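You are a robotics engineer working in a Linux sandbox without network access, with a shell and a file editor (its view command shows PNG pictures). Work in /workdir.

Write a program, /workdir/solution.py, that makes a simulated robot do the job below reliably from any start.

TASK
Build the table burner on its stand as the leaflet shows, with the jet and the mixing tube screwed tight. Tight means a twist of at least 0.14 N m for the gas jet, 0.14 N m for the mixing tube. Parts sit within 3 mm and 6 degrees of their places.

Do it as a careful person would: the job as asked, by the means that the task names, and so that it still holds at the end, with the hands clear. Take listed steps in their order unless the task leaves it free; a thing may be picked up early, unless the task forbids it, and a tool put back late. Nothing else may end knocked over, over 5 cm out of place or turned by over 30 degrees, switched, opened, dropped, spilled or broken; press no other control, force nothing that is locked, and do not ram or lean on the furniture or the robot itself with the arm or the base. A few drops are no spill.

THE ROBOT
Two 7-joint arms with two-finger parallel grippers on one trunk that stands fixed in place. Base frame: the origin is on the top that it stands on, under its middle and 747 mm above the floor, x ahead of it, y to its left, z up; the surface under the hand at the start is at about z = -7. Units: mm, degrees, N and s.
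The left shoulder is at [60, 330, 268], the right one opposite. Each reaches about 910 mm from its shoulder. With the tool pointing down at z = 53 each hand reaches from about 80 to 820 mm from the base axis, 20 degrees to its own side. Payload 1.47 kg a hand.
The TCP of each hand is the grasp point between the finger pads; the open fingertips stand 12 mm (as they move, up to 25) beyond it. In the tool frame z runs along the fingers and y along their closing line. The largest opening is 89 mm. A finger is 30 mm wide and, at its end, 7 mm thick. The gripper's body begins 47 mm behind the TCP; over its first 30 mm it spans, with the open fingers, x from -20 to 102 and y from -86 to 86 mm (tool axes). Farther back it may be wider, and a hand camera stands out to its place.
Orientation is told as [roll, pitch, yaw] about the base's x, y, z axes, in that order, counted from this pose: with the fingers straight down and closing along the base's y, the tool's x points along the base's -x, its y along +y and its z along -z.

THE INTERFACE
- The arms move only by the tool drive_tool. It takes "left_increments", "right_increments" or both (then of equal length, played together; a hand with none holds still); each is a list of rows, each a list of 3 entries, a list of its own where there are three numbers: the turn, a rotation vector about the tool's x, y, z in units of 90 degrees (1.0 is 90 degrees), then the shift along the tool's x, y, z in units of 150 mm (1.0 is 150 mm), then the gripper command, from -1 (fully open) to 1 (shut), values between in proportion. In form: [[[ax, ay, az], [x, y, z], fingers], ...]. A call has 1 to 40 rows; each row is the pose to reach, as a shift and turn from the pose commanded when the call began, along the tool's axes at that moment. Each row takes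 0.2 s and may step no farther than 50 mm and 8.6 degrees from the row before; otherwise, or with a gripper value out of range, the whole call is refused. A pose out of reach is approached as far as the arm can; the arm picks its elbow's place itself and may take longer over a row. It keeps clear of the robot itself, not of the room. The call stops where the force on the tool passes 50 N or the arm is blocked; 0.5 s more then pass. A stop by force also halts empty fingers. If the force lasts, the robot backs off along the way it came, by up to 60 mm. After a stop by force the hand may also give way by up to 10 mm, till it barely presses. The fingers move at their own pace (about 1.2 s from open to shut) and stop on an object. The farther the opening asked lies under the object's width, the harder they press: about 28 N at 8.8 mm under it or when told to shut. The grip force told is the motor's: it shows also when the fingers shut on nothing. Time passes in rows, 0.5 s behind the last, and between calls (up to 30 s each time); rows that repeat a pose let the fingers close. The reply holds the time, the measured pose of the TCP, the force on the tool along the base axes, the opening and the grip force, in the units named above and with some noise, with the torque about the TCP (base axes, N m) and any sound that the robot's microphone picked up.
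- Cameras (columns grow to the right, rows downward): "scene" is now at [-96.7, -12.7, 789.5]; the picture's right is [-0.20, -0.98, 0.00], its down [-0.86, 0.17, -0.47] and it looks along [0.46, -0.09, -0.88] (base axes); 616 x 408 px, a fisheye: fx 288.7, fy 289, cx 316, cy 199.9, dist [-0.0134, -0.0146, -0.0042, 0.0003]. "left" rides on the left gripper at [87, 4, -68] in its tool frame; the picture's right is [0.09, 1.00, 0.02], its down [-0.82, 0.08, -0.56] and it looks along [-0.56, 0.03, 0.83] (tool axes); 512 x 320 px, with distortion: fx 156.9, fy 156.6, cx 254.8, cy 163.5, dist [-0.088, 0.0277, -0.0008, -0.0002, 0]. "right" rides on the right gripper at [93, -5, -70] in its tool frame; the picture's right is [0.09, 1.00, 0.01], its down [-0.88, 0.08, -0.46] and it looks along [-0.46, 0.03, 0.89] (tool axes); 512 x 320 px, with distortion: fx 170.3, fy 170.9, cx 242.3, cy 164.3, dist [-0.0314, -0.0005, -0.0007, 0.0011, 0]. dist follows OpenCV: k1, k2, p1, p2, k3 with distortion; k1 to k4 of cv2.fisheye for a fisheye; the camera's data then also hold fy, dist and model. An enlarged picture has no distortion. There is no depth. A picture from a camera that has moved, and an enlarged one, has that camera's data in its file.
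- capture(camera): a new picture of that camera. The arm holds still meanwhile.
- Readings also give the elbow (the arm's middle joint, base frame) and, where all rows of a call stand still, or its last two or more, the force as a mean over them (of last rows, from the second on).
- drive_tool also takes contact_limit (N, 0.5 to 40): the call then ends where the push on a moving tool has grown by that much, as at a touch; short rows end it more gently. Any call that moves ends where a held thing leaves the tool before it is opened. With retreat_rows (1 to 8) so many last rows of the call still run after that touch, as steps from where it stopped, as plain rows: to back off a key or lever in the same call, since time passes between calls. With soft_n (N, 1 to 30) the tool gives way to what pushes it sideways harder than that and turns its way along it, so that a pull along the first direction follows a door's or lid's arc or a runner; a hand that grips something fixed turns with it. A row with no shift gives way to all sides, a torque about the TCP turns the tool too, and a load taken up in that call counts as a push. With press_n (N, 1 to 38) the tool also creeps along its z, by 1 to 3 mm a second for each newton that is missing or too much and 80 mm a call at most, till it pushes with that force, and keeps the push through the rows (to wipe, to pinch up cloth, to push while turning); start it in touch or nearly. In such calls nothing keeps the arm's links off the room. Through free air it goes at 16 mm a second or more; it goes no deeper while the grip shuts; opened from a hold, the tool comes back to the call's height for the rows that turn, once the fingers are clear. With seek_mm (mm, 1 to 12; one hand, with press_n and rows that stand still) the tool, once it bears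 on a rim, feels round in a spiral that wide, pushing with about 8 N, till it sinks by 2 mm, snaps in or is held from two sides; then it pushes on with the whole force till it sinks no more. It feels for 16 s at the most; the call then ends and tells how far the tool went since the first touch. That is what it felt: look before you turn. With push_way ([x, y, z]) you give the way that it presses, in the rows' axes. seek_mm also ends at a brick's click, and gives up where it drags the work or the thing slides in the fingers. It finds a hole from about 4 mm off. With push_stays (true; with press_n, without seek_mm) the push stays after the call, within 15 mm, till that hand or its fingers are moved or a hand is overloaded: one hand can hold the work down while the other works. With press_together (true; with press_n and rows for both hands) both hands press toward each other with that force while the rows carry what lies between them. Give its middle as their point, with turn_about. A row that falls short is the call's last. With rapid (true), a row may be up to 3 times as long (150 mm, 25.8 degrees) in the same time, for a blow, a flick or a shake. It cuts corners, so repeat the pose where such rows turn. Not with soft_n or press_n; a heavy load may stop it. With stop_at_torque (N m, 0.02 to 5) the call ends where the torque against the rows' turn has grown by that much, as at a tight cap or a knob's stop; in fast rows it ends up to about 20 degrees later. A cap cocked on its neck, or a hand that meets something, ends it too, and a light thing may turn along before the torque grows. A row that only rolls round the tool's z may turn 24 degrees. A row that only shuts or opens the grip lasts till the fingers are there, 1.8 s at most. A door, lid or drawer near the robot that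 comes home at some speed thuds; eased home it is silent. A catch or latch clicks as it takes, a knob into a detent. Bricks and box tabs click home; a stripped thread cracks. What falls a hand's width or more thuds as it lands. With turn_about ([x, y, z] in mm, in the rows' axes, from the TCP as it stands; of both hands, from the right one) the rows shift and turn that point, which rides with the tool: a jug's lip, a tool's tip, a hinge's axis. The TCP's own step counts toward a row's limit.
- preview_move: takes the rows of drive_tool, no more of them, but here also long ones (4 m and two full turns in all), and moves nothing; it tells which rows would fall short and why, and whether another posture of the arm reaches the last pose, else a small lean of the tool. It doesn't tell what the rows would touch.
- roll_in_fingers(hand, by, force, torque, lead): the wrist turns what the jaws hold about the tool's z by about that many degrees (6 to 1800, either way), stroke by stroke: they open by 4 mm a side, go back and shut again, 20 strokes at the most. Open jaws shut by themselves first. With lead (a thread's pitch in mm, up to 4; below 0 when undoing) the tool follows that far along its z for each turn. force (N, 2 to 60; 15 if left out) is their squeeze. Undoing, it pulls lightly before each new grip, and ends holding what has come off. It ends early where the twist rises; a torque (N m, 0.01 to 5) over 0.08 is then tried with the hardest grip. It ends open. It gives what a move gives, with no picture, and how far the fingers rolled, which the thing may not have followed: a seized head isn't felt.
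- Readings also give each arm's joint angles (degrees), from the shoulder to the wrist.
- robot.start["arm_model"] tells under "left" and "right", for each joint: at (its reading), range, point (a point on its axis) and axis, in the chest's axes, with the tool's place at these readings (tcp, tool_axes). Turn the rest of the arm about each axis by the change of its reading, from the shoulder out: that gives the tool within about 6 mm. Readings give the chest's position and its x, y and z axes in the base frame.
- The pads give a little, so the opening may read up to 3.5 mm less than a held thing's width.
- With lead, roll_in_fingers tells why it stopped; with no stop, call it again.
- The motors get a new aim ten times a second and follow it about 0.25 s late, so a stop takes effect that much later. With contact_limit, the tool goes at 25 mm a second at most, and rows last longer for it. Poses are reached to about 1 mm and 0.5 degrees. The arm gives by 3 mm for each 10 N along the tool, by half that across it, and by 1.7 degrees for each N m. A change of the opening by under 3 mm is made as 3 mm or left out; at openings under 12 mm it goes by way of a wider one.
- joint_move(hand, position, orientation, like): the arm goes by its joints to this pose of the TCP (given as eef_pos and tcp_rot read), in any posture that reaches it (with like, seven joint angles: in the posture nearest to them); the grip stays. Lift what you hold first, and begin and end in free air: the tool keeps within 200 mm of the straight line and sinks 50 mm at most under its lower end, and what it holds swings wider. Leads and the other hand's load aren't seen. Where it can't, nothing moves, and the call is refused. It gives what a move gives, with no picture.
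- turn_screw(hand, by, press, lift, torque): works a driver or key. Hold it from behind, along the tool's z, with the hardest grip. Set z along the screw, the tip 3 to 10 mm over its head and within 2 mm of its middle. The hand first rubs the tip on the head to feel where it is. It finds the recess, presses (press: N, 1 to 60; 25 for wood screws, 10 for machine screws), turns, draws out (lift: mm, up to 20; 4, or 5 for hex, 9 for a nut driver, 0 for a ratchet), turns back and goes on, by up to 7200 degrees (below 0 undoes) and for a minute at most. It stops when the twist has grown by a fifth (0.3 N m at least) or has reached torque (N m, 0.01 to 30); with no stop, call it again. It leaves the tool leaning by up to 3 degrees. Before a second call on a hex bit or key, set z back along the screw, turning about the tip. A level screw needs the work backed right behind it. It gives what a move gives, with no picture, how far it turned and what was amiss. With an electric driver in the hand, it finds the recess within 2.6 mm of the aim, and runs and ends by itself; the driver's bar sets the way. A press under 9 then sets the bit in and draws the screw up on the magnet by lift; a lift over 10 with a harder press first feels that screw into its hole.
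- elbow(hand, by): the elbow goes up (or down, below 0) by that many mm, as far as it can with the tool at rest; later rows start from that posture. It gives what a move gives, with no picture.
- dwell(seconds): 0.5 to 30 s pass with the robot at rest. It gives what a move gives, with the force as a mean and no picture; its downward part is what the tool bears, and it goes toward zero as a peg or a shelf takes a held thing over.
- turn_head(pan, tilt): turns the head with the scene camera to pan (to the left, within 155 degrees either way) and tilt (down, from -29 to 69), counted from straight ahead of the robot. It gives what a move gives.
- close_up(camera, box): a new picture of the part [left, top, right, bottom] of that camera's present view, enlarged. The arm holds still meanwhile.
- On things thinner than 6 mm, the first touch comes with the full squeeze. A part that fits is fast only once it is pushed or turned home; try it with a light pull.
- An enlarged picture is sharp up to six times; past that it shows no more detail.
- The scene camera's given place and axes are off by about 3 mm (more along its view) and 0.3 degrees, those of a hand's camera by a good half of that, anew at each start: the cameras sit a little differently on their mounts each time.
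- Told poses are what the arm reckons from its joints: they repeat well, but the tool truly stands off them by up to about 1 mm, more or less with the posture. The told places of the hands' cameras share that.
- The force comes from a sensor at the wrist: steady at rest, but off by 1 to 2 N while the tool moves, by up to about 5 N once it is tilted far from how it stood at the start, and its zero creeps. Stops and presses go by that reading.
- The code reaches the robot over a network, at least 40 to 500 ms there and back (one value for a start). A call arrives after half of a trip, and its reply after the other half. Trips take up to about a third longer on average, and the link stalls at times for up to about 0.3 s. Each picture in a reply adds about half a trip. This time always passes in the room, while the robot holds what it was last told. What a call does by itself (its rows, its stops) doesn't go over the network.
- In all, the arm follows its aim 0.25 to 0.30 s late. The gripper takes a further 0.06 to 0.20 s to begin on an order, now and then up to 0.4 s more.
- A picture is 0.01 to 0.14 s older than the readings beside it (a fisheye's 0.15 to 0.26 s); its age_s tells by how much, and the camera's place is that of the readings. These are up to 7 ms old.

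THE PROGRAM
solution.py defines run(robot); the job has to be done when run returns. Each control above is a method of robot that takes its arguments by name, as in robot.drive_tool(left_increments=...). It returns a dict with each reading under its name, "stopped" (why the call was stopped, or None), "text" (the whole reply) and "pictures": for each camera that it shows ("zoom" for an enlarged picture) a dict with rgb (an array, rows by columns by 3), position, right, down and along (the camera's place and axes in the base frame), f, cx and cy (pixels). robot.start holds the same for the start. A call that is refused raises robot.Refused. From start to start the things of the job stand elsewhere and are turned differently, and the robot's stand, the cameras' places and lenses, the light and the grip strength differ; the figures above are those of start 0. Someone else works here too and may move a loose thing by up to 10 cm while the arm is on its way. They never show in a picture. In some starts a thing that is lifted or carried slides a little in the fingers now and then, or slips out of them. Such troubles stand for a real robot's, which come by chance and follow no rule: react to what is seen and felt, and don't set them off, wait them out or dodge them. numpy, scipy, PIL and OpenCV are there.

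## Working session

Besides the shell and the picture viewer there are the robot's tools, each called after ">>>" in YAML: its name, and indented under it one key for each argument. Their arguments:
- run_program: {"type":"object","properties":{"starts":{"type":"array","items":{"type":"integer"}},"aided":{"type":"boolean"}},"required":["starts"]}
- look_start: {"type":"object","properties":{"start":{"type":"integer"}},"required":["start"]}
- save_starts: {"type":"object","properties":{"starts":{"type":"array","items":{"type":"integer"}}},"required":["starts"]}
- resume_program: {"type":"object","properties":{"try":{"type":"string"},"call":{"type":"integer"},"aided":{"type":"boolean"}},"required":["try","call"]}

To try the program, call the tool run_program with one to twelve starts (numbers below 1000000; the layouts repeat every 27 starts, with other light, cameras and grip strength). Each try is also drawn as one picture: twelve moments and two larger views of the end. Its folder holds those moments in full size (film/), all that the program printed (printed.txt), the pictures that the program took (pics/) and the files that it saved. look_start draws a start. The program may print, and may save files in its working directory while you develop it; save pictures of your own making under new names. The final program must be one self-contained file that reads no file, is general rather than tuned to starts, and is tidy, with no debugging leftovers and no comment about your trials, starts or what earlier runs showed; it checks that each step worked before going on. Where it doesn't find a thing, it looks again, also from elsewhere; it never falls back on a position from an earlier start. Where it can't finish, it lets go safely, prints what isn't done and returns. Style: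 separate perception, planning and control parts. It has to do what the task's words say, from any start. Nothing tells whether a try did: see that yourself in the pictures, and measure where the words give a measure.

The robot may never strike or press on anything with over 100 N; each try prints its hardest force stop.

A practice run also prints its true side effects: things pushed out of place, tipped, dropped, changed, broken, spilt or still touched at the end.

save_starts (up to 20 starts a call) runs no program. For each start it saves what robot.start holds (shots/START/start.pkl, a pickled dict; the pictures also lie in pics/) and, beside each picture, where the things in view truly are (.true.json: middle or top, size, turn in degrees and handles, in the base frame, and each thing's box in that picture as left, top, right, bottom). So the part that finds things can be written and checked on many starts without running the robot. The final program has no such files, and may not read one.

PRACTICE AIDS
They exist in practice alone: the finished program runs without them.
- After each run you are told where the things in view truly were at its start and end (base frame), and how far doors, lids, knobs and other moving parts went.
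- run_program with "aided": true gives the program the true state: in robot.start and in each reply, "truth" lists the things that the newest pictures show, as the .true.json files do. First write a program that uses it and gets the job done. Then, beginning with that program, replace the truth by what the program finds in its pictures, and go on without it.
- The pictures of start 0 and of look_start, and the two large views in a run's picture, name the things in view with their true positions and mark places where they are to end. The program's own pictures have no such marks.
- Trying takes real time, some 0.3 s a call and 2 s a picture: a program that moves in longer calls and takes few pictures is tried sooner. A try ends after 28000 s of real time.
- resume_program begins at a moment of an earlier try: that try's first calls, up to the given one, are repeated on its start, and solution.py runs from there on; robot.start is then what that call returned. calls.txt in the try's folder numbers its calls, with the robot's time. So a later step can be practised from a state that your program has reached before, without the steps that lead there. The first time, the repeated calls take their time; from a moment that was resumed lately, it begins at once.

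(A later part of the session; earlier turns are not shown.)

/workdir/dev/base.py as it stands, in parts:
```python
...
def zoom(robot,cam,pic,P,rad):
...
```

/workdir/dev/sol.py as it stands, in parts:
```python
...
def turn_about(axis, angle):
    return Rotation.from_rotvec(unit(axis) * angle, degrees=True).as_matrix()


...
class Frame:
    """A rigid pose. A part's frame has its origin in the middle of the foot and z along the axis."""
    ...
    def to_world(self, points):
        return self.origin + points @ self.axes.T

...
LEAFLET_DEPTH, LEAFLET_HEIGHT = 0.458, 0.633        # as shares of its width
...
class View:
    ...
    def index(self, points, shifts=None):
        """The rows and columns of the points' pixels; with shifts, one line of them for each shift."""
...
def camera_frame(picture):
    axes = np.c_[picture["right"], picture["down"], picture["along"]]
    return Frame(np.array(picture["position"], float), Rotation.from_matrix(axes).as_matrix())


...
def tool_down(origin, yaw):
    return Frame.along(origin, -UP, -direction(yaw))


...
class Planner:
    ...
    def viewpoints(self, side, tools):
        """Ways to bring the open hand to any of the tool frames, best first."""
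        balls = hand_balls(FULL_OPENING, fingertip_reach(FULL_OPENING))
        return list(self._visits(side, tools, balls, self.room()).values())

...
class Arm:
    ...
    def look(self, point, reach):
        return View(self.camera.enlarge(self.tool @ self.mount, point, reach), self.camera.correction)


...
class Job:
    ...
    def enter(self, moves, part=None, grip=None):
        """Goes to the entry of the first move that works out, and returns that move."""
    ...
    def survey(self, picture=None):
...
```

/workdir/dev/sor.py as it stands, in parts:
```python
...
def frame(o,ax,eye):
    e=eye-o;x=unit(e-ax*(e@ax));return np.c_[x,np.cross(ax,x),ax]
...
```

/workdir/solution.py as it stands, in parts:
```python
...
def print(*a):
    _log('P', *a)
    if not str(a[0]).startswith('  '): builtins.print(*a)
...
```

View /workdir/runs/014_start2/film.png

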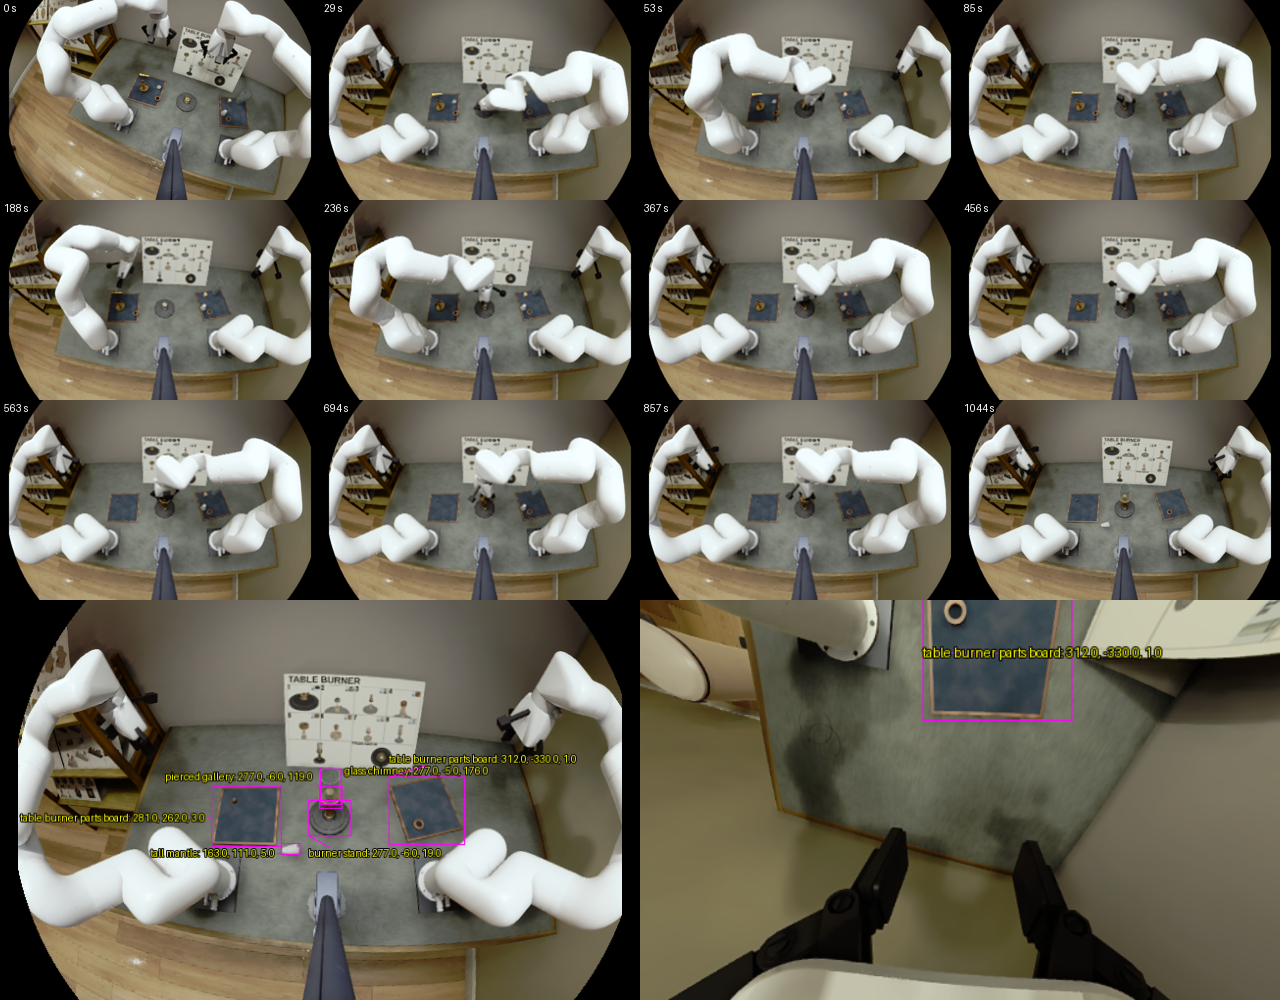

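```bash
cd /workdir && grep -v "FIND\|calibrate" runs/014_start2/log.txt | sed -n 141,175p | cut -c1-220; echo ......; grep "P  \|P the" runs/014_start2/log.txt | sed -n 8,200p | cut -c1-130 | awk '!/ 6 True/' | head -70
```

```text
[  356]   . drive r {'contact_limit': 3} [278.4, -5.4, 100.1] [0.0, -0.2, -169.8] F [0.1, -0.7, 0.1] w 30.4 25.2  stopped in row 37 (right hand): the force on the tool changed by as much as was asked; the commanded pose 
[  356]   T air shutter [277.0, -6.0, 73.0] tilt 0
[  356] P    INSERT air shutter 3 True [0.68 0.2  1.74] [ 0.1 -0.7  0.1] rim 53.88211484144965
[  357]   . drive r {'contact_limit': 6} [278.4, -5.3, 100.1] [0.0, -0.2, -169.8] F [0.1, -0.8, 0.3] w 30.4 25.0  stopped in row 5 (right hand): the force on the tool changed by as much as was asked; the commanded pose n
[  357] P    INSERT air shutter 6 True [0.68 0.3  1.74] [ 0.1 -0.8  0.3] rim 53.88211484144965
[  359]   . drive r {'contact_limit': 12} [278.4, -5.2, 100.1] [-0.1, -0.1, -169.8] F [-0.4, -2.0, 7.7] w 30.4 25.8 
[  359] P    INSERT air shutter 12 False [0.68 0.4  1.74] [-0.4 -2.   7.7] rim 53.88211484144965
[  364]   . drive r {'contact_limit': 12} [279.0, -5.5, 87.2] [0.0, 0.1, -169.8] F [2.6, -0.4, -0.1] w 30.4 24.4  stopped in row 19 (right hand): the force on the tool changed by as much as was asked; the commanded pose 
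[  364]   T air shutter [276.0, -6.0, 73.0] tilt 0
[  364] P    INSERT air shutter 12 True [  1.28   0.1  -11.16] [ 2.6 -0.4 -0.1]
[  367]   . drive r {'press_n': 12} [279.1, -5.5, 86.8] [0.0, 0.0, -169.9] F [0.9, -4.1, 12.4] w 30.4 25.5 
[  367] P    PRESS [  1.38   0.1  -11.56] [ 0.9 -4.1 12.4]
[  369]   . drive r  [279.1, -5.5, 86.9] [0.0, 0.0, -169.9] F [0.0, -0.4, 0.0] w 44.4 0.0 
[  371]   . drive r  [277.5, -6.4, 175.1] [0.0, 0.0, -169.9] F [0.0, -0.3, 0.0] w 44.4 0.0 
[  371] P the right hand fell short: None
[  374]   . joint r  [324.8, -485.7, 321.4] [0.9, -2.2, 138.0] F [0.0, -0.2, -0.1] w 44.4 0.1 q [ 32 -47 -40 128 -28  93  43] dq 4
[  374]  GRASPS air shutter 197 0.4s right cost 3.2 w 30.5 slant 0 lean 0 camup 0.0 fit True [ 0.    0.   35.01]
[  378]   . joint r  [277.4, -6.3, 162.2] [-0.3, -0.1, -150.0] F [-0.1, -0.3, 0.0] w 44.4 0.1 q [ 55 -10   1 140   1  51  26] dq 1
[  378]  LOC33 inspect air shutter score 0.68 foot [277.28  -5.21  64.34] d [0.78 0.67 2.35] az -154 tilt 0.1 dang 0.1
[  378]  GRASPS air shutter 198 0.4s right cost 2.7 w 30.5 slant 0 lean 0 camup 0.0 fit True [ 0.    0.   35.01]
[  382]   . drive r  [276.1, -5.0, 164.6] [0.4, 0.1, -140.1] F [0.1, -0.5, 0.0] w 44.4 0.1 
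[  382]  LOC34 inspect air shutter score 0.69 foot [277.53  -4.94  65.25] d [0.24 0.28 0.91] az 132 tilt 0.1 dang 0.1
[  384]   . drive r  [276.3, -5.0, 164.7] [0.4, 0.1, -140.2] F [0.1, -0.5, 0.0] w 44.4 0.1 
[  386]   . drive r  [277.7, -4.5, 120.9] [0.0, -0.1, -139.7] F [0.1, -0.5, -0.3] w 44.4 0.0 
[  388]   . drive r {'contact_limit': 4} [277.3, -5.0, 100.0] [0.0, -0.2, -140.1] F [0.1, -0.5, -0.1] w 44.4 0.1 
[  390]   . drive r  [277.4, -5.0, 100.2] [0.0, -0.2, -140.2] F [0.1, -0.6, 0.1] w 30.4 25.0 
[  392]   . drive r  [277.3, -5.3, 150.4] [0.0, -0.2, -140.2] F [-0.1, -0.4, -0.6] w 30.4 25.5 
[  392]   T air shutter [276.0, -6.0, 123.0] tilt 0
[  393]   . joint r  [277.1, -5.8, 176.3] [0.0, -0.1, -140.2] F [0.1, -0.2, -0.4] w 30.4 25.2 q [ 54 -11   2 138   0  54  16] dq 2
[  393]   T air shutter [276.0, -7.0, 149.0] tilt 0
[  393]   T air shutter [276.0, -6.0, 149.0] tilt 0
[  393]  LOC35 inspect_grip air shutter score 0.78 foot [276.09  -6.17 139.09] d [-1.08 -0.37 -2.26] az 44 tilt 0.7 dang 0.8
[  393]  INHAND [-0.95 -0.37 37.21] [  0.62  -0.06 -57.3 ]
[  393]   T air shutter [276.0, -7.0, 149.0] tilt 0
[  393]  LOC36 inspect_built mixing tube score 0.75 foot [276.82  -5.84  50.45] d [-0.37 -0.49 -0.15] az -129 tilt 0.4 dang 0.4
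......
[  364] P    INSERT air shutter 12 True [  1.28   0.1  -11.16] [ 2.6 -0.4 -0.1]
[  367] P    PRESS [  1.38   0.1  -11.56] [ 0.9 -4.1 12.4]
[  371] P the right hand fell short: None
[  406] P    INSERT air shutter 3 True [0.78 0.36 1.45] [-0.2 -0.6  0.6] rim 53.88211484144965
[  410] P    INSERT air shutter 12 False [0.88 0.76 1.45] [-0.6 -2.2  8.3] rim 53.88211484144965
[  415] P    INSERT air shutter 12 True [  1.78   1.76 -11.65] [-0.4 -1.   1.1]
[  418] P    PRESS [  2.48   2.26 -12.05] [-2.8 -4.5 10.1]
[  422] P the right hand fell short: None
[  456] P    INSERT air shutter 3 True [0.43 0.41 1.31] [-0.1 -0.3  0.5] rim 53.88211484144965
[  460] P    INSERT air shutter 12 False [0.53 0.61 1.21] [-0.6 -1.6  8. ] rim 53.88211484144965
[  464] P    INSERT air shutter 12 True [  0.93   1.11 -10.49] [1.8 0.9 0.1]
[  467] P    PRESS [  1.03   1.31 -10.59] [-1.3 -3.7 13.4]
[  472] P the right hand fell short: None
[  507] P    INSERT pierced gallery 3 False [-0.06  0.38 -2.41] [-0.3 -0.6 -1.7] rim 12.434334194180678
[  508] P    INSERT pierced gallery 3 True [-0.06  0.28 -2.31] [-0.2 -0.3 -2. ]
[  510] P    INSERT pierced gallery 6 False [-0.06  0.38 -2.41] [-0.4 -0.5 -0.9] rim 12.434334194180678
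[  512] P    INSERT pierced gallery 12 False [-0.06  0.38 -2.41] [-0.4 -0.6 -0.7] rim 12.434334194180678
[  514] P    INSERT pierced gallery 12 True [-0.06  0.38 -2.51] [-0.1 -0.5 -2. ]
[  517] P    PRESS [ 0.64  0.38 -4.21] [-3.5 -3.7  9.5]
[  522] P the right hand fell short: None
[  553] P    INSERT pierced gallery 3 True [0.28 0.14 0.93] [ 0.9  0.2 -2.2] rim 12.434334194180678
[  555] P    INSERT pierced gallery 6 False [ 0.48  0.34 -0.77] [ 2.4 -1.1  1.8] rim 12.434334194180678
[  558] P    INSERT pierced gallery 12 False [ 0.88  0.14 -1.97] [ 5.2  1.8 -1.7] rim 12.434334194180678
[  560] P    INSERT pierced gallery 12 True [ 0.78  0.14 -2.07] [ 3.5  0.9 -2.5]
[  563] P    PRESS [ 0.68  0.24 -2.97] [ 3.8 -3.   8.4]
[  567] P the right hand fell short: None
[  598] P    INSERT pierced gallery 3 True [0.44 0.35 6.09] [ 1.3  0.4 -2.2] rim 12.434334194180678
[  602] P    INSERT pierced gallery 12 True [1.04 0.25 5.39] [ 0.9 -0.1 -1.7] rim 12.434334194180678
[  605] P    PRESS [ 3.54  1.15 -2.81] [ 3.2 -3.   8.7]
[  609] P the right hand fell short: None
[  644] P    INSERT clay burner head 3 True [ 0.5   0.18 -2.56] [0.9 0.4 0.7] rim 10.36194516181726
[  645] P    INSERT clay burner head 6 False [ 0.6   0.18 -2.46] [2.6 0.1 0.1] rim 10.36194516181726
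[  648] P    INSERT clay burner head 12 False [ 0.5   0.08 -2.36] [ 2.4  2.1 -0.4] rim 10.36194516181726
[  650] P    INSERT clay burner head 12 True [ 0.2   0.08 -2.46] [2.4 1.3 0.6]
[  653] P    PRESS [ 0.4   0.68 -2.46] [-0.2 -2.6 11.6]
[  657] P the right hand fell short: None
[  688] P    INSERT clay burner head 3 True [ 0.2   0.02 -2.37] [ 0.3 -0.1  0. ] rim 10.36194516181726
[  689] P    INSERT clay burner head 6 False [ 0.3   0.12 -2.37] [ 0.3 -0.2 -0.1] rim 10.36194516181726
[  692] P    INSERT clay burner head 12 False [-0.2  -0.28 -2.37] [ 0.3 -0.3  2.2] rim 10.36194516181726
[  694] P    INSERT clay burner head 12 True [-0.    0.12 -2.37] [ 0.1 -0.4  0.8]
[  697] P    PRESS [ 0.5   0.72 -2.67] [-1.3 -3.1 11.2]
[  701] P the right hand fell short: None
[  732] P    INSERT clay burner head 3 False [ 0.28  0.49 -1.78] [ 0.2 -0.4  2.4] rim 10.36194516181726
[  733] P    INSERT clay burner head 3 True [ 0.28  0.39 -1.68] [ 0.1 -0.4  0.8]
[  734] P    INSERT clay burner head 6 False [ 0.38  0.59 -1.78] [ 0.1 -0.4  2.5] rim 10.36194516181726
[  737] P    INSERT clay burner head 12 False [-0.52  0.49 -1.78] [ 0.3 -0.1  2.4] rim 10.36194516181726
[  739] P    INSERT clay burner head 12 True [-0.42  0.49 -1.78] [ 0.2 -0.3  0.7]
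[  742] P    PRESS [-0.02  1.29 -2.08] [-1.7 -3.2 11.5]
[  746] P the right hand fell short: None
[  781] P    INSERT tall mantle 3 True [0.03 0.05 2.99] [0.1 0.3 0.2] rim 16.5791122589076
[  785] P    INSERT tall mantle 12 False [ 0.23 -0.55  2.79] [-1.   2.5 10.6] rim 16.5791122589076
[  789] P    INSERT tall mantle 12 True [ 0.43 -1.65 -7.31] [-0.3  0.2 -0.2]
[  792] P    PRESS [ 0.93 -2.25 -7.61] [-1.6  1.5 12. ]
[  797] P the left hand fell short: None
[  829] P    INSERT tall mantle 3 True [ 0.57 -0.1   4.92] [0.7 0.3 0.5] rim 16.5791122589076
[  833] P    INSERT tall mantle 12 True [ 0.57 -0.6   4.82] [0.1 0.2 0.7] rim 16.5791122589076
[  836] P    PRESS [ 0.97 -0.    4.62] [-1.4 -2.8 11. ]
[  840] P the right hand fell short: None
[  870] P    INSERT tall mantle 3 True [ 0.23  0.35 14.09] [-0.2 -0.2  0.6] rim 16.5791122589076
[  876] P    INSERT tall mantle 12 True [0.53 0.85 9.19] [ 0.2 -0.2  0.5] rim 16.5791122589076
[  878] P    PRESS [1.13 1.45 7.39] [-1.3 -1.6 11.3]
[  883] P the right hand fell short: None
[  922] P    INSERT glass chimney 3 False [ 0.27 -0.4  -3.4 ] [ 0.1 -0.3 -0.8] rim 18.651501291271032
[  924] P    INSERT glass chimney 3 True [ 0.57 -0.1  -3.5 ] [ 0.1 -0.1  0.4]
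[  925] P    INSERT glass chimney 6 False [-0.63  0.1  -2.6 ] [ 0.1 -0.2 -1.1] rim 18.651501291271032
[  928] P    INSERT glass chimney 12 False [-0.23 -0.4  -3.3 ] [-0.1 -0.1  0.2] rim 18.651501291271032
[  930] P    INSERT glass chimney 12 True [-0.13  0.1  -3.4 ] [ 0.  -0.1  0.8]
[  933] P    PRESS [-0.23 -0.   -3.7 ] [-2.1 -1.3 10.8]
[  938] P the right hand fell short: None
[  974] P    INSERT glass chimney 3 False [-0.2  -0.63 -2.86] [ 0.2  0.1 -1. ] rim 18.651501291271032
```

```bash
cd /workdir && awk -F'[][]' '$2>=746 && $2<=800' runs/014_start2/log.txt | cut -c1-190 | grep -v "joint"; grep " T tall\| T pierced\| T clay" runs/014_start2/log.txt | cut -c1-70 | awk '{printf "%s; ", $0}' | sed 's/  */ /g; s/pierced //g; s/clay burner //g; s/tall //g; s/\.0//g'
```

```text
[  746]   . drive r  [275.8, -4.7, 215.8] [-0.2, 0.0, -50.0] F [0.0, -0.4, -0.2] w 36.4 0.0 
[  746] P the right hand fell short: None
[  748]  GRASPS tall mantle 79 0.3s left cost 2.4 w 31.1 slant 0 lean 0 camup -0.0 fit True [ 0.   0.  27.2]
[  754]  LOC81 inspect tall mantle score 0.79 foot [ 271.91 -249.23    1.88] d [ 0.9   0.83 -0.32] az -64 tilt 0.1 dang 0.1
[  754]  GRASPS tall mantle 89 0.3s left cost 2.0 w 31.1 slant 0 lean 0 camup -0.0 fit True [ 0.   0.  27.2]
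[  756]   . drive l  [272.0, -248.8, 135.3] [-0.2, 0.2, 60.1] F [0.0, 0.4, -0.5] w 37.6 0.0 
[  756]  LOC82 inspect tall mantle score 0.79 foot [ 271.75 -249.47    1.87] d [-0.14 -0.26 -0.01] az -56 tilt 0.1 dang 0.1
[  758]   . drive l  [272.0, -248.8, 135.2] [-0.2, 0.2, 60.1] F [-0.1, 0.4, -0.5] w 44.8 0.0 
[  760]   . drive l  [271.5, -249.3, 90.6] [0.2, 0.1, 59.8] F [-0.1, 0.3, -0.3] w 44.8 0.1 
[  764]   . drive l {'contact_limit': 4} [271.8, -249.4, 28.9] [0.2, 0.1, 59.8] F [0.1, 0.3, -0.2] w 44.8 0.1 
[  766]   . drive l  [271.8, -249.5, 29.2] [0.2, 0.1, 59.8] F [0.0, 0.2, 0.0] w 30.4 20.0 
[  766]   T tall mantle [272.0, -249.0, 29.0] tilt 0
[  768]   . drive l  [272.1, -249.6, 79.2] [0.2, 0.1, 59.8] F [0.1, 0.7, -0.3] w 30.4 20.4 
[  768]   T tall mantle [272.0, -250.0, 79.0] tilt 0
[  769]   T tall mantle [289.0, -132.0, 227.0] tilt 8
[  771]   T tall mantle [276.0, -5.0, 212.0] tilt 0
[  771]   T tall mantle [277.0, -5.0, 212.0] tilt 0
[  771]  LOC83 inspect_grip tall mantle score 0.62 foot [276.92  -4.87 183.62] d [0.56 2.54 1.47] az 95 tilt 4.5 dang 4.5
[  771]  INHAND [-0.34 -0.92 25.77] [ -4.37  -0.04 -57.13]
[  771]   T tall mantle [277.0, -6.0, 212.0] tilt 0
[  771]  LOC84 inspect_built clay burner head score 0.84 foot [276.96  -4.9  126.96] d [ 0.23 -0.09 -3.42] az 169 tilt 0.0 dang 0.0
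[  774]   . drive l  [277.0, -5.5, 195.0] [0.3, 0.1, 99.6] F [0.0, 0.2, -0.3] w 30.0 19.7 
[  774]   T tall mantle [277.0, -6.0, 198.0] tilt 0
[  774]  LOC85 inspect_grip tall mantle score 0.62 foot [276.75  -5.07 169.64] d [-1.02  0.16  0.4 ] az 96 tilt 4.8 dang 0.4
[  774]  INHAND [-0.51  0.04 25.36] [ -4.72  -0.   -57.11]
[  774]  LOC86 inspect_built clay burner head score 0.69 foot [276.92  -4.5  126.73] d [ 0.2   0.3  -3.65] az -93 tilt 0.0 dang 0.0
[  776]   . drive l  [277.4, -5.4, 185.5] [0.3, 0.1, 99.6] F [0.0, 0.2, -0.4] w 30.0 19.8 
[  776]   T tall mantle [277.0, -5.0, 188.0] tilt 0
[  781]   . drive l {'contact_limit': 3} [277.2, -4.9, 169.1] [0.3, 0.1, 99.6] F [0.1, 0.3, 0.2] w 30.0 19.6  stopped in row 20 (left hand): the force on the tool changed by as much as was a
[  781]   T tall mantle [277.0, -5.0, 172.0] tilt 0
[  781] P    INSERT tall mantle 3 True [0.03 0.05 2.99] [0.1 0.3 0.2] rim 16.5791122589076
[  782]   . drive l {'contact_limit': 6} [277.5, -5.3, 169.1] [0.3, 0.1, 99.6] F [0.0, 0.4, 0.1] w 30.0 19.6  stopped in row 4 (left hand): the force on the tool changed by as much as was as
[  782] P    INSERT tall mantle 6 True [ 0.33 -0.35  2.99] [0.  0.4 0.1] rim 16.5791122589076
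[  785]   . drive l {'contact_limit': 12} [277.4, -5.5, 168.9] [0.1, 0.2, 99.6] F [-1.0, 2.5, 10.6] w 30.0 20.1 
[  785]   T pierced gallery [277.0, -6.0, 119.0] tilt 0
[  785]   T tall mantle [278.0, -6.0, 172.0] tilt 0
[  785] P    INSERT tall mantle 12 False [ 0.23 -0.55  2.79] [-1.   2.5 10.6] rim 16.5791122589076
[  789]   . drive l {'contact_limit': 12} [277.6, -6.6, 158.8] [0.3, 0.3, 99.7] F [-0.3, 0.2, -0.2] w 30.0 19.1  stopped in row 19 (left hand): the force on the tool changed by as much as wa
[  789]   T clay burner head [277.0, -6.0, 141.0] tilt 0
[  789]   T tall mantle [278.0, -6.0, 172.0] tilt 2
[  789] P    INSERT tall mantle 12 True [ 0.43 -1.65 -7.31] [-0.3  0.2 -0.2]
[  792]   . drive l {'press_n': 12} [278.1, -7.2, 158.5] [0.1, 0.8, 99.7] F [-1.6, 1.5, 12.0] w 30.0 19.6 
[  792]   T air shutter [277.0, -6.0, 73.0] tilt 0
[  792]   T pierced gallery [277.0, -6.0, 119.0] tilt 1
[  792]   T clay burner head [278.0, -6.0, 141.0] tilt 1
[  792]   T tall mantle [278.0, -7.0, 172.0] tilt 1
[  792] P    PRESS [ 0.93 -2.25 -7.61] [-1.6  1.5 12. ]
[  794]   . drive l  [278.1, -7.1, 159.3] [0.1, 0.8, 99.7] F [-0.3, 0.3, 1.6] w 45.2 0.1 
[  794]   T air shutter [276.0, -6.0, 73.0] tilt 0
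[  794]   T pierced gallery [277.0, -6.0, 119.0] tilt 0
[  794]   T clay burner head [277.0, -6.0, 141.0] tilt 0
[  794]   T tall mantle [277.0, -6.0, 172.0] tilt 0
[  797]   . drive l  [277.2, -6.7, 252.6] [0.0, 0.3, 99.7] F [0.0, 0.3, -0.4] w 45.2 0.0 
[  797] P the left hand fell short: None
[  800]  GRASPS tall mantle 209 0.4s right cost 4.9 w 31.1 slant 0 lean 0 camup 0.0 fit True [ 0.   0.  27.2]
[ 495] T gallery [273, 276, 71] tilt 0; [ 498] T gallery [276, -7, 159] tilt 0; [ 498] T gallery [276, -6, 159] tilt 0; [ 500] T gallery [276, -6, 145] tilt 0; [ 500] T gallery [276, -6, 146] tilt 0; [ 503] T gallery [277, -6, 136] tilt 0; [ 507] T gallery [277, -5, 119] tilt 0; [ 511] T gallery [277, -6, 119] tilt 0; [ 512] T gallery [277, -5, 119] tilt 0; [ 542] T gallery [277, -6, 169] tilt 1; [ 544] T gallery [276, -5, 181] tilt 1; [ 544] T gallery [276, -5, 180] tilt 1; [ 547] T gallery [273, -8, 146] tilt 1; [ 549] T gallery [274, -6, 136] tilt 1; [ 553] T gallery [276, -6, 122] tilt 5; [ 555] T gallery [276, -6, 120] tilt 5; [ 557] T gallery [276, -6, 119] tilt 4; [ 586] T gallery [276, -6, 119] tilt 3; [ 588] T gallery [276, -6, 169] tilt 3; [ 589] T gallery [277, -6, 181] tilt 3; [ 589] T gallery [277, -6, 182] tilt 3; [ 592] T gallery [274, -7, 146] tilt 3; [ 592] T gallery [275, -6, 146] tilt 3; [ 594] T gallery [273, -6, 137] tilt 3; [ 598] T gallery [274, -7, 128] tilt 9; [ 602] T gallery [275, -7, 127] tilt 8; [ 605] T gallery [276, -6, 119] tilt 4; [ 607] T gallery [276, -6, 119] tilt 3; [ 628] T head [368, -276, 16] tilt 1; [ 630] T head [368, -276, 66] tilt 1; [ 631] T head [359, -136, 189] tilt 0; [ 633] T head [278, -7, 177] tilt 1; [ 636] T head [275, -7, 166] tilt 1; [ 639] T head [275, -5, 156] tilt 1; [ 644] T gallery [276, -6, 119] tilt 0; [ 644] T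 head [276, -6, 141] tilt 1; [ 648] T gallery [276, -6, 119] tilt 1; [ 650] T head [275, -6, 141] tilt 1; [ 653] T head [276, -6, 141] tilt 1; [ 655] T gallery [276, -6, 119] tilt 0; [ 655] T head [276, -6, 141] tilt 0; [ 677] T head [276, -6, 191] tilt 0; [ 678] T head [278, -7, 192] tilt 0; [ 681] T head [276, -6, 166] tilt 0; [ 683] T head [276, -6, 156] tilt 0; [ 688] T head [277, -6, 141] tilt 0; [ 692] T head [276, -6, 141] tilt 0; [ 697] T head [277, -5, 141] tilt 0; [ 699] T head [277, -6, 141] tilt 0; [ 718] T gallery [277, -5, 119] tilt 0; [ 718] T head [277, -5, 141] tilt 1; [ 720] T head [277, -5, 191] tilt 1; [ 722] T head [278, -6, 193] tilt 1; [ 722] T head [278, -6, 192] tilt 1; [ 725] T head [276, -5, 166] tilt 1; [ 725] T head [277, -5, 166] tilt 1; [ 727] T head [277, -6, 156] tilt 1; [ 732] T gallery [277, -5, 119] tilt 1; [ 732] T head [278, -5, 141] tilt 1; [ 733] T gallery [277, -5, 119] tilt 0; [ 733] T head [277, -5, 141] tilt 1; [ 734] T gallery [277, -5, 119] tilt 1; [ 734] T head [278, -5, 141] tilt 1; [ 736] T gallery [277, -5, 119] tilt 0; [ 736] T head [277, -5, 141] tilt 0; [ 737] T head [277, -5, 141] tilt 1; [ 742] T gallery [277, -5, 119] tilt 1; [ 742] T head [277, -4, 141] tilt 1; [ 744] T gallery [277, -5, 119] tilt 0; [ 744] T head [277, -5, 141] tilt 0; [ 766] T mantle [272, -249, 29] tilt 0; [ 768] T mantle [272, -250, 79] tilt 0; [ 769] T mantle [289, -132, 227] tilt 8; [ 771] T mantle [276, -5, 212] tilt 0; [ 771] T mantle [277, -5, 212] tilt 0; [ 771] T mantle [277, -6, 212] tilt 0; [ 774] T mantle [277, -6, 198] tilt 0; [ 776] T mantle [277, -5, 188] tilt 0; [ 781] T mantle [277, -5, 172] tilt 0; [ 785] T gallery [277, -6, 119] tilt 0; [ 785] T mantle [278, -6, 172] tilt 0; [ 789] T head [277, -6, 141] tilt 0; [ 789] T mantle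 [278, -6, 172] tilt 2; [ 792] T gallery [277, -6, 119] tilt 1; [ 792] T head [278, -6, 141] tilt 1; [ 792] T mantle [278, -7, 172] tilt 1; [ 794] T gallery [277, -6, 119] tilt 0; [ 794] T head [277, -6, 141] tilt 0; [ 794] T mantle [277, -6, 172] tilt 0; [ 818] T mantle [277, -6, 222] tilt 0; [ 819] T mantle [277, -6, 250] tilt 0; [ 822] T mantle [273, -2, 196] tilt 0; [ 824] T mantle [275, -6, 187] tilt 0; [ 829] T head [276, -6, 141] tilt 0; [ 829] T mantle [276, -6, 172] tilt 0; [ 833] T head [277, -7, 141] tilt 0; [ 833] T mantle [276, -7, 172] tilt 0; [ 836] T head [277, -6, 141] tilt 0; [ 836] T mantle [276, -6, 172] tilt 0; [ 859] T mantle [277, -6, 172] tilt 0; [ 861] T mantle [277, -6, 222] tilt 0; [ 862] T mantle [277, -6, 251] tilt 0; [ 866] T mantle [273, -1, 196] tilt 0; [ 868] T mantle [271, -3, 186] tilt 0; [ 870] T mantle [271, -2, 181] tilt 0; [ 876] T head [277, -7, 141] tilt 0; [ 876] T mantle [267, 4, 176] tilt 23; [ 878] T head [277, -6, 141] tilt 0; [ 878] T mantle [266, 6, 174] tilt 28; [ 881] T mantle [164, 112, 5] tilt 100; [ 883] T mantle [163, 111, 5] tilt 100; [ 933] T head [277, -7, 141] tilt 0; [ 959] T head [277, -6, 141] tilt 0; [ 1037] T head [277, -5, 141] tilt 0; [ 1039] T head [277, -6, 141] tilt 0; 
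```

```bash
cd /workdir && for r in 003 004 005 006 007 008; do echo $r $(ls runs/${r}_start0/pics | grep -c png) $(ls runs/${r}_start0); done; cat dev/mont.py; ls /tmp/*.png | head -40
```

```text
003 19 calls.txt film film.png pics printed.txt solution.py
004 21 calls.txt film film.png pics printed.txt solution.py
005 3 calls.txt film film.png pics printed.txt solution.py
006 57 calls.txt film film.png pics printed.txt solution.py views.pkl
007 8 calls.txt film film.png pics printed.txt solution.py
008 3 calls.txt film film.png pics printed.txt solution.py
import sys
from PIL import Image, ImageDraw
out=sys.argv[1];cols=int(sys.argv[2]);w=int(sys.argv[3]);fs=sys.argv[4:]
ims=[Image.open(f).convert('RGB') for f in fs]
ims=[i.resize((w,int(i.height*w/i.width)),Image.LANCZOS) for i in ims]
h=max(i.height for i in ims)
W=Image.new('RGB',(cols*w,h*((len(ims)+cols-1)//cols)))
for k,i in enumerate(ims):
    ImageDraw.Draw(i).text((3,3),'/'.join(fs[k].replace('/pics','').split('/')[-2:]),fill=(255,255,0))
    W.paste(i,((k%cols)*w,(k//cols)*h))
W.save(out)
/tmp/o.png
```

```bash
cd /workdir && python3 dev/mont.py /tmp/o.png 10 150 runs/003_start0/pics/*.png runs/004_start0/pics/*.png
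```

```text
(no output)
```

View /tmp/o.png

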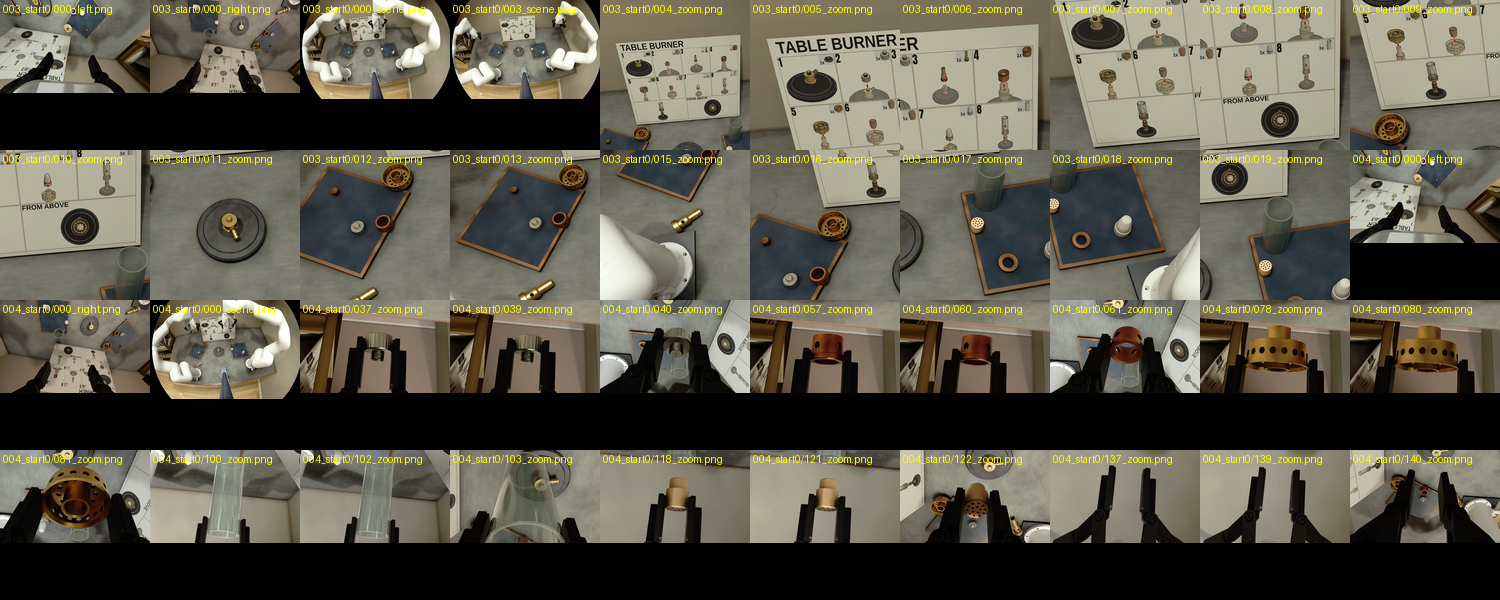

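```bash
cd /workdir && python3 dev/mont.py /tmp/o.png 13 115 runs/006_start0/pics/*.png runs/007_start0/pics/*.png
```

```text
(no output)
```

View /tmp/o.png

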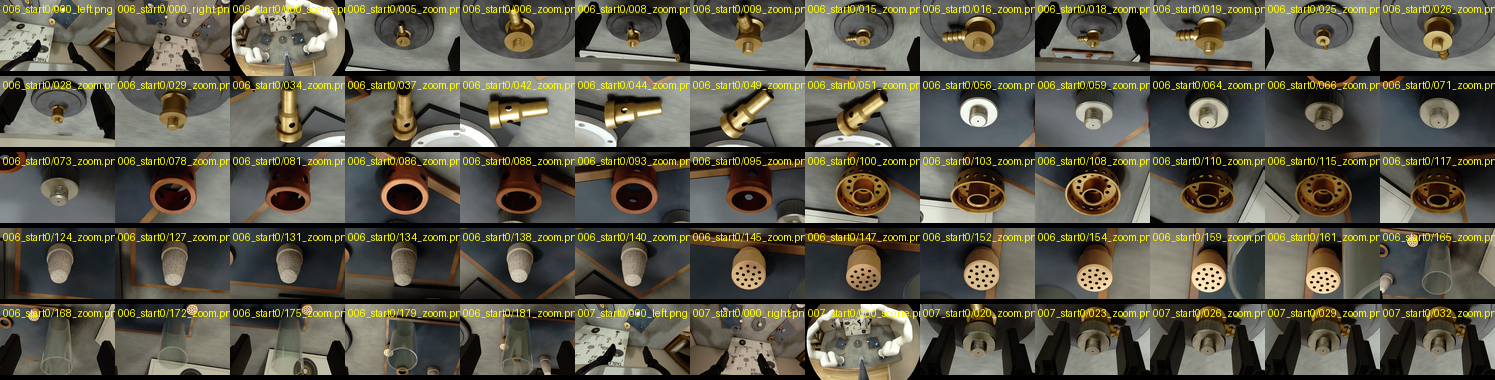

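```bash
cd /workdir/dev && cat sol.py > ../solution.py && cat >> ../solution.py <<'EOF'


def run(robot):
    job = Job(robot); bench = job.bench
    robot.turn_head(pan=0, tilt=62)
    job.scene_frame = camera_frame(robot.capture(camera="scene")["pictures"]["scene"])
    job.survey()
    L = bench.leaflet; arm = job.arms['right']
    foot = L.frame.to_world(np.array([-L.depth / 2, 0, 0])); top = L.frame.to_world(np.array([L.depth / 2, 0, LEAFLET_HEIGHT * L.width]))
    for up, side in ((0.14, 0.25), (0.14, -0.25), (0.42, -0.125), (0.42, -0.375), (0.42, 0.125), (0.42, 0.375), (0.72, -0.375), (0.72, -0.125)):
        p = foot + up * (top - foot) + side * L.width * L.frame.axes[:, 1]
        tools = []
        for d in (190, 230):
          for lean in (-25, -15):
            axes = tool_down(np.zeros(3), 0).axes @ turn_about((0, 1, 0), lean)
            tools.append(Frame(p - axes @ (arm.mount.origin + d * arm.mount.axis), axes))
        try:
            job.enter(sorted(job.planner.viewpoints('right', tools), key=lambda m: tools.index(m.goal)))
            arm.look(p, 50)
        except Setback as e: print(e)
EOF
```

```text
(no output)
```

>>> run_program:
  starts: [2]
  aided: true

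```text
start 2: the program ran to its end; ended at 45 s after 23 calls; force stops 0; side effects: none; picture: runs/015_start2/film.png
truly, at the start (base frame, mm): burner stand middle [277.0, -6.0, 19.0], turned -58.0 degrees; air shutter middle [232.0, 170.0, 13.0], turned -32.0 degrees; pierced gallery middle [273.0, 276.0, 21.0], turned -148.0 degrees; clay burner head middle [368.0, -276.0, 16.0], turned -160.0 degrees; tall mantle middle [272.0, -250.0, 29.0], turned -13.0 degrees; glass chimney middle [398.0, -353.0, 59.0], turned 43.0 degrees; gas jet middle [315.0, 190.0, 13.0], turned 34.0 degrees; mixing tube middle [370.0, 314.0, 15.0], turned -79.0 degrees; table burner leaflet middle [566.0, -83.0, 132.0], turned -93.0 degrees; table burner parts board middle [281.0, 262.0, 3.0], turned -89.0 degrees; table burner parts board middle [312.0, -330.0, 1.0], turned -78.0 degrees
truly, at the end (base frame, mm): burner stand middle [277.0, -6.0, 19.0], turned -58.0 degrees; air shutter middle [232.0, 170.0, 13.0], turned -32.0 degrees; pierced gallery middle [273.0, 276.0, 21.0], turned -148.0 degrees; clay burner head middle [368.0, -276.0, 16.0], turned -160.0 degrees; tall mantle middle [272.0, -250.0, 29.0], turned -13.0 degrees; glass chimney middle [398.0, -353.0, 59.0], turned 43.0 degrees; gas jet middle [315.0, 190.0, 13.0], turned 34.0 degrees; mixing tube middle [370.0, 314.0, 15.0], turned -79.0 degrees; table burner leaflet middle [566.0, -83.0, 132.0], turned -93.0 degrees; table burner parts board middle [281.0, 262.0, 3.0], turned -89.0 degrees; table burner parts board middle [312.0, -330.0, 1.0], turned -78.0 degrees
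```

```bash
cd /workdir && ls runs/015_start2/pics/*zoom.png; python3 - <<'EOF'
import glob
from PIL import Image
fs=sorted(glob.glob('/workdir/runs/015_start2/pics/*zoom.png'))[3:]
ims=[Image.open(f).convert('RGB').rotate(180) for f in fs]
print([i.size for i in ims])
W=Image.new('RGB',(4*400,2*560))
for k,i in enumerate(ims):
    w,h=i.size; c=i.crop((w//2-int(h*.36),0,w//2+int(h*.36),h)).resize((400,560),Image.LANCZOS); W.paste(c,(k%4*400,k//4*560))
W.save('/tmp/o.png')
EOF
```

```text
runs/015_start2/pics/005_zoom.png
runs/015_start2/pics/006_zoom.png
runs/015_start2/pics/007_zoom.png
runs/015_start2/pics/011_zoom.png
runs/015_start2/pics/013_zoom.png
runs/015_start2/pics/015_zoom.png
runs/015_start2/pics/018_zoom.png
runs/015_start2/pics/020_zoom.png
runs/015_start2/pics/022_zoom.png
runs/015_start2/pics/025_zoom.png
runs/015_start2/pics/027_zoom.png
[(512, 320), (512, 320), (512, 320), (512, 320), (512, 320), (512, 320), (512, 320), (512, 320)]
```

View /tmp/o.png

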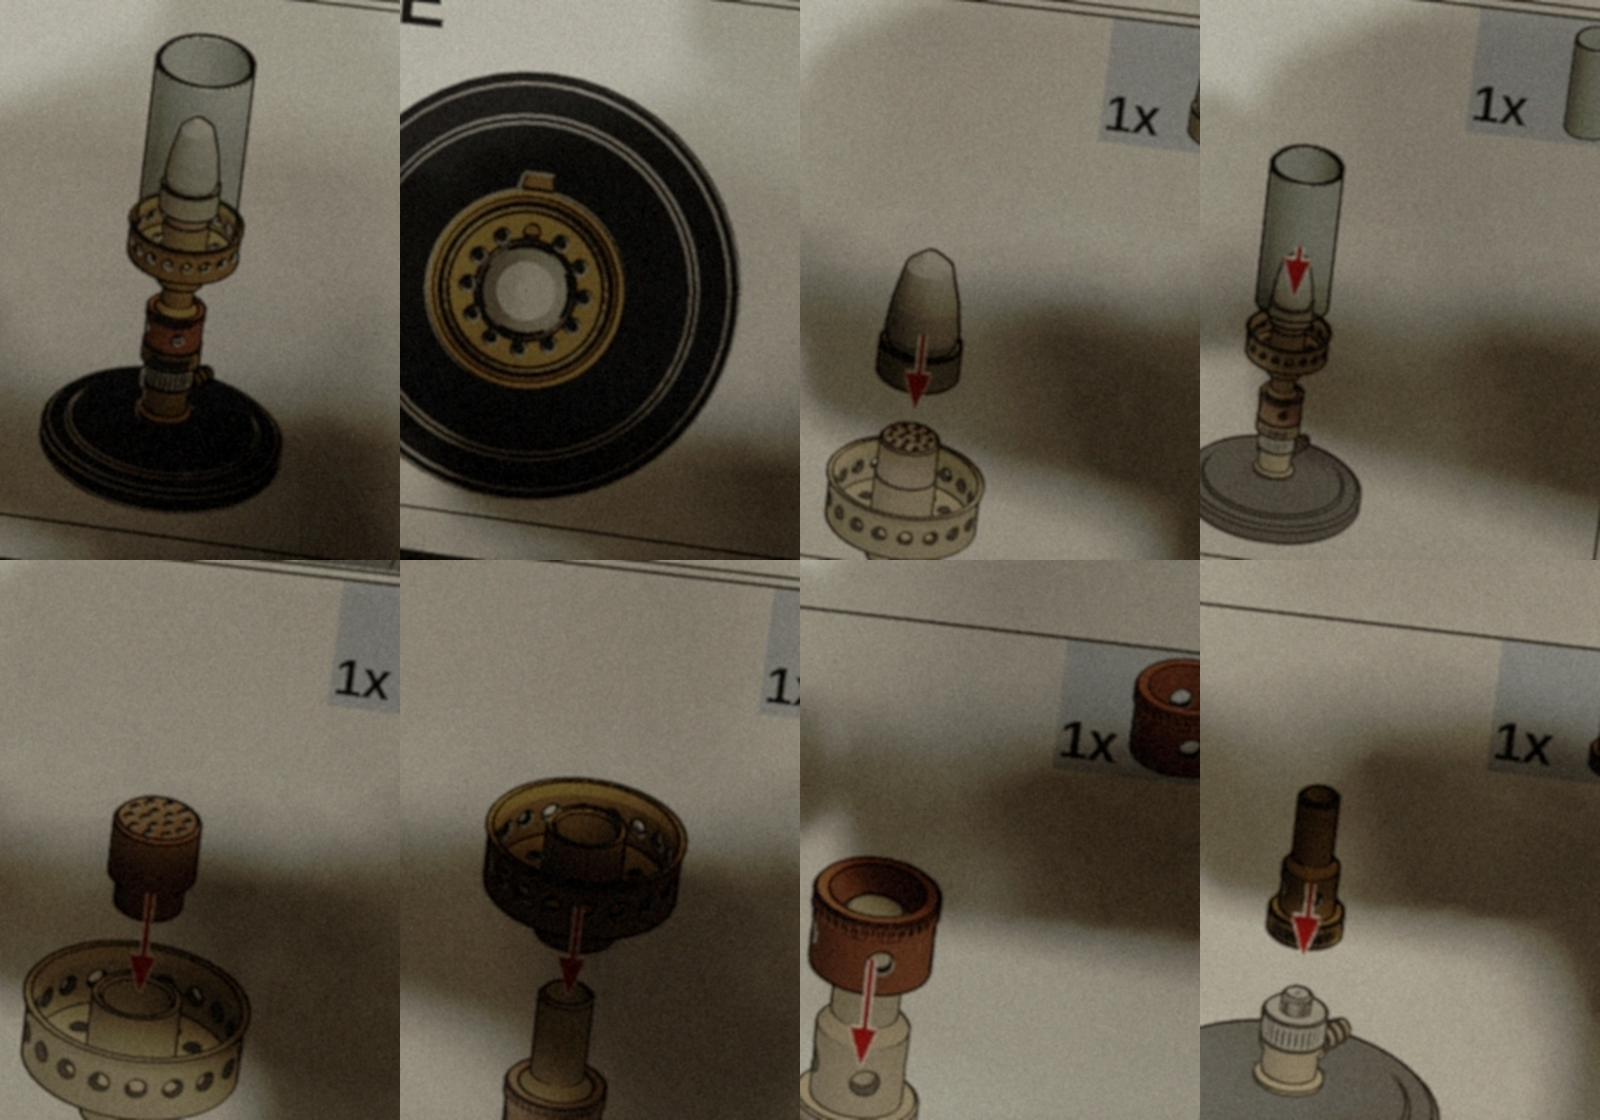

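```bash
cd /workdir && python3 - <<'EOF'
from PIL import Image
import numpy as np, cv2
i=Image.open('/workdir/runs/015_start2/pics/011_zoom.png').convert('RGB').rotate(180)
a=np.array(i)[55:245,200:300]; a=cv2.GaussianBlur(a,(0,0),.6); a=(255*np.clip(a/170,0,1)**.65).astype(np.uint8)
Image.fromarray(cv2.resize(a,None,fx=5,fy=5,interpolation=cv2.INTER_CUBIC)).save('/tmp/o.png')
EOF
```

```text
(no output)
```

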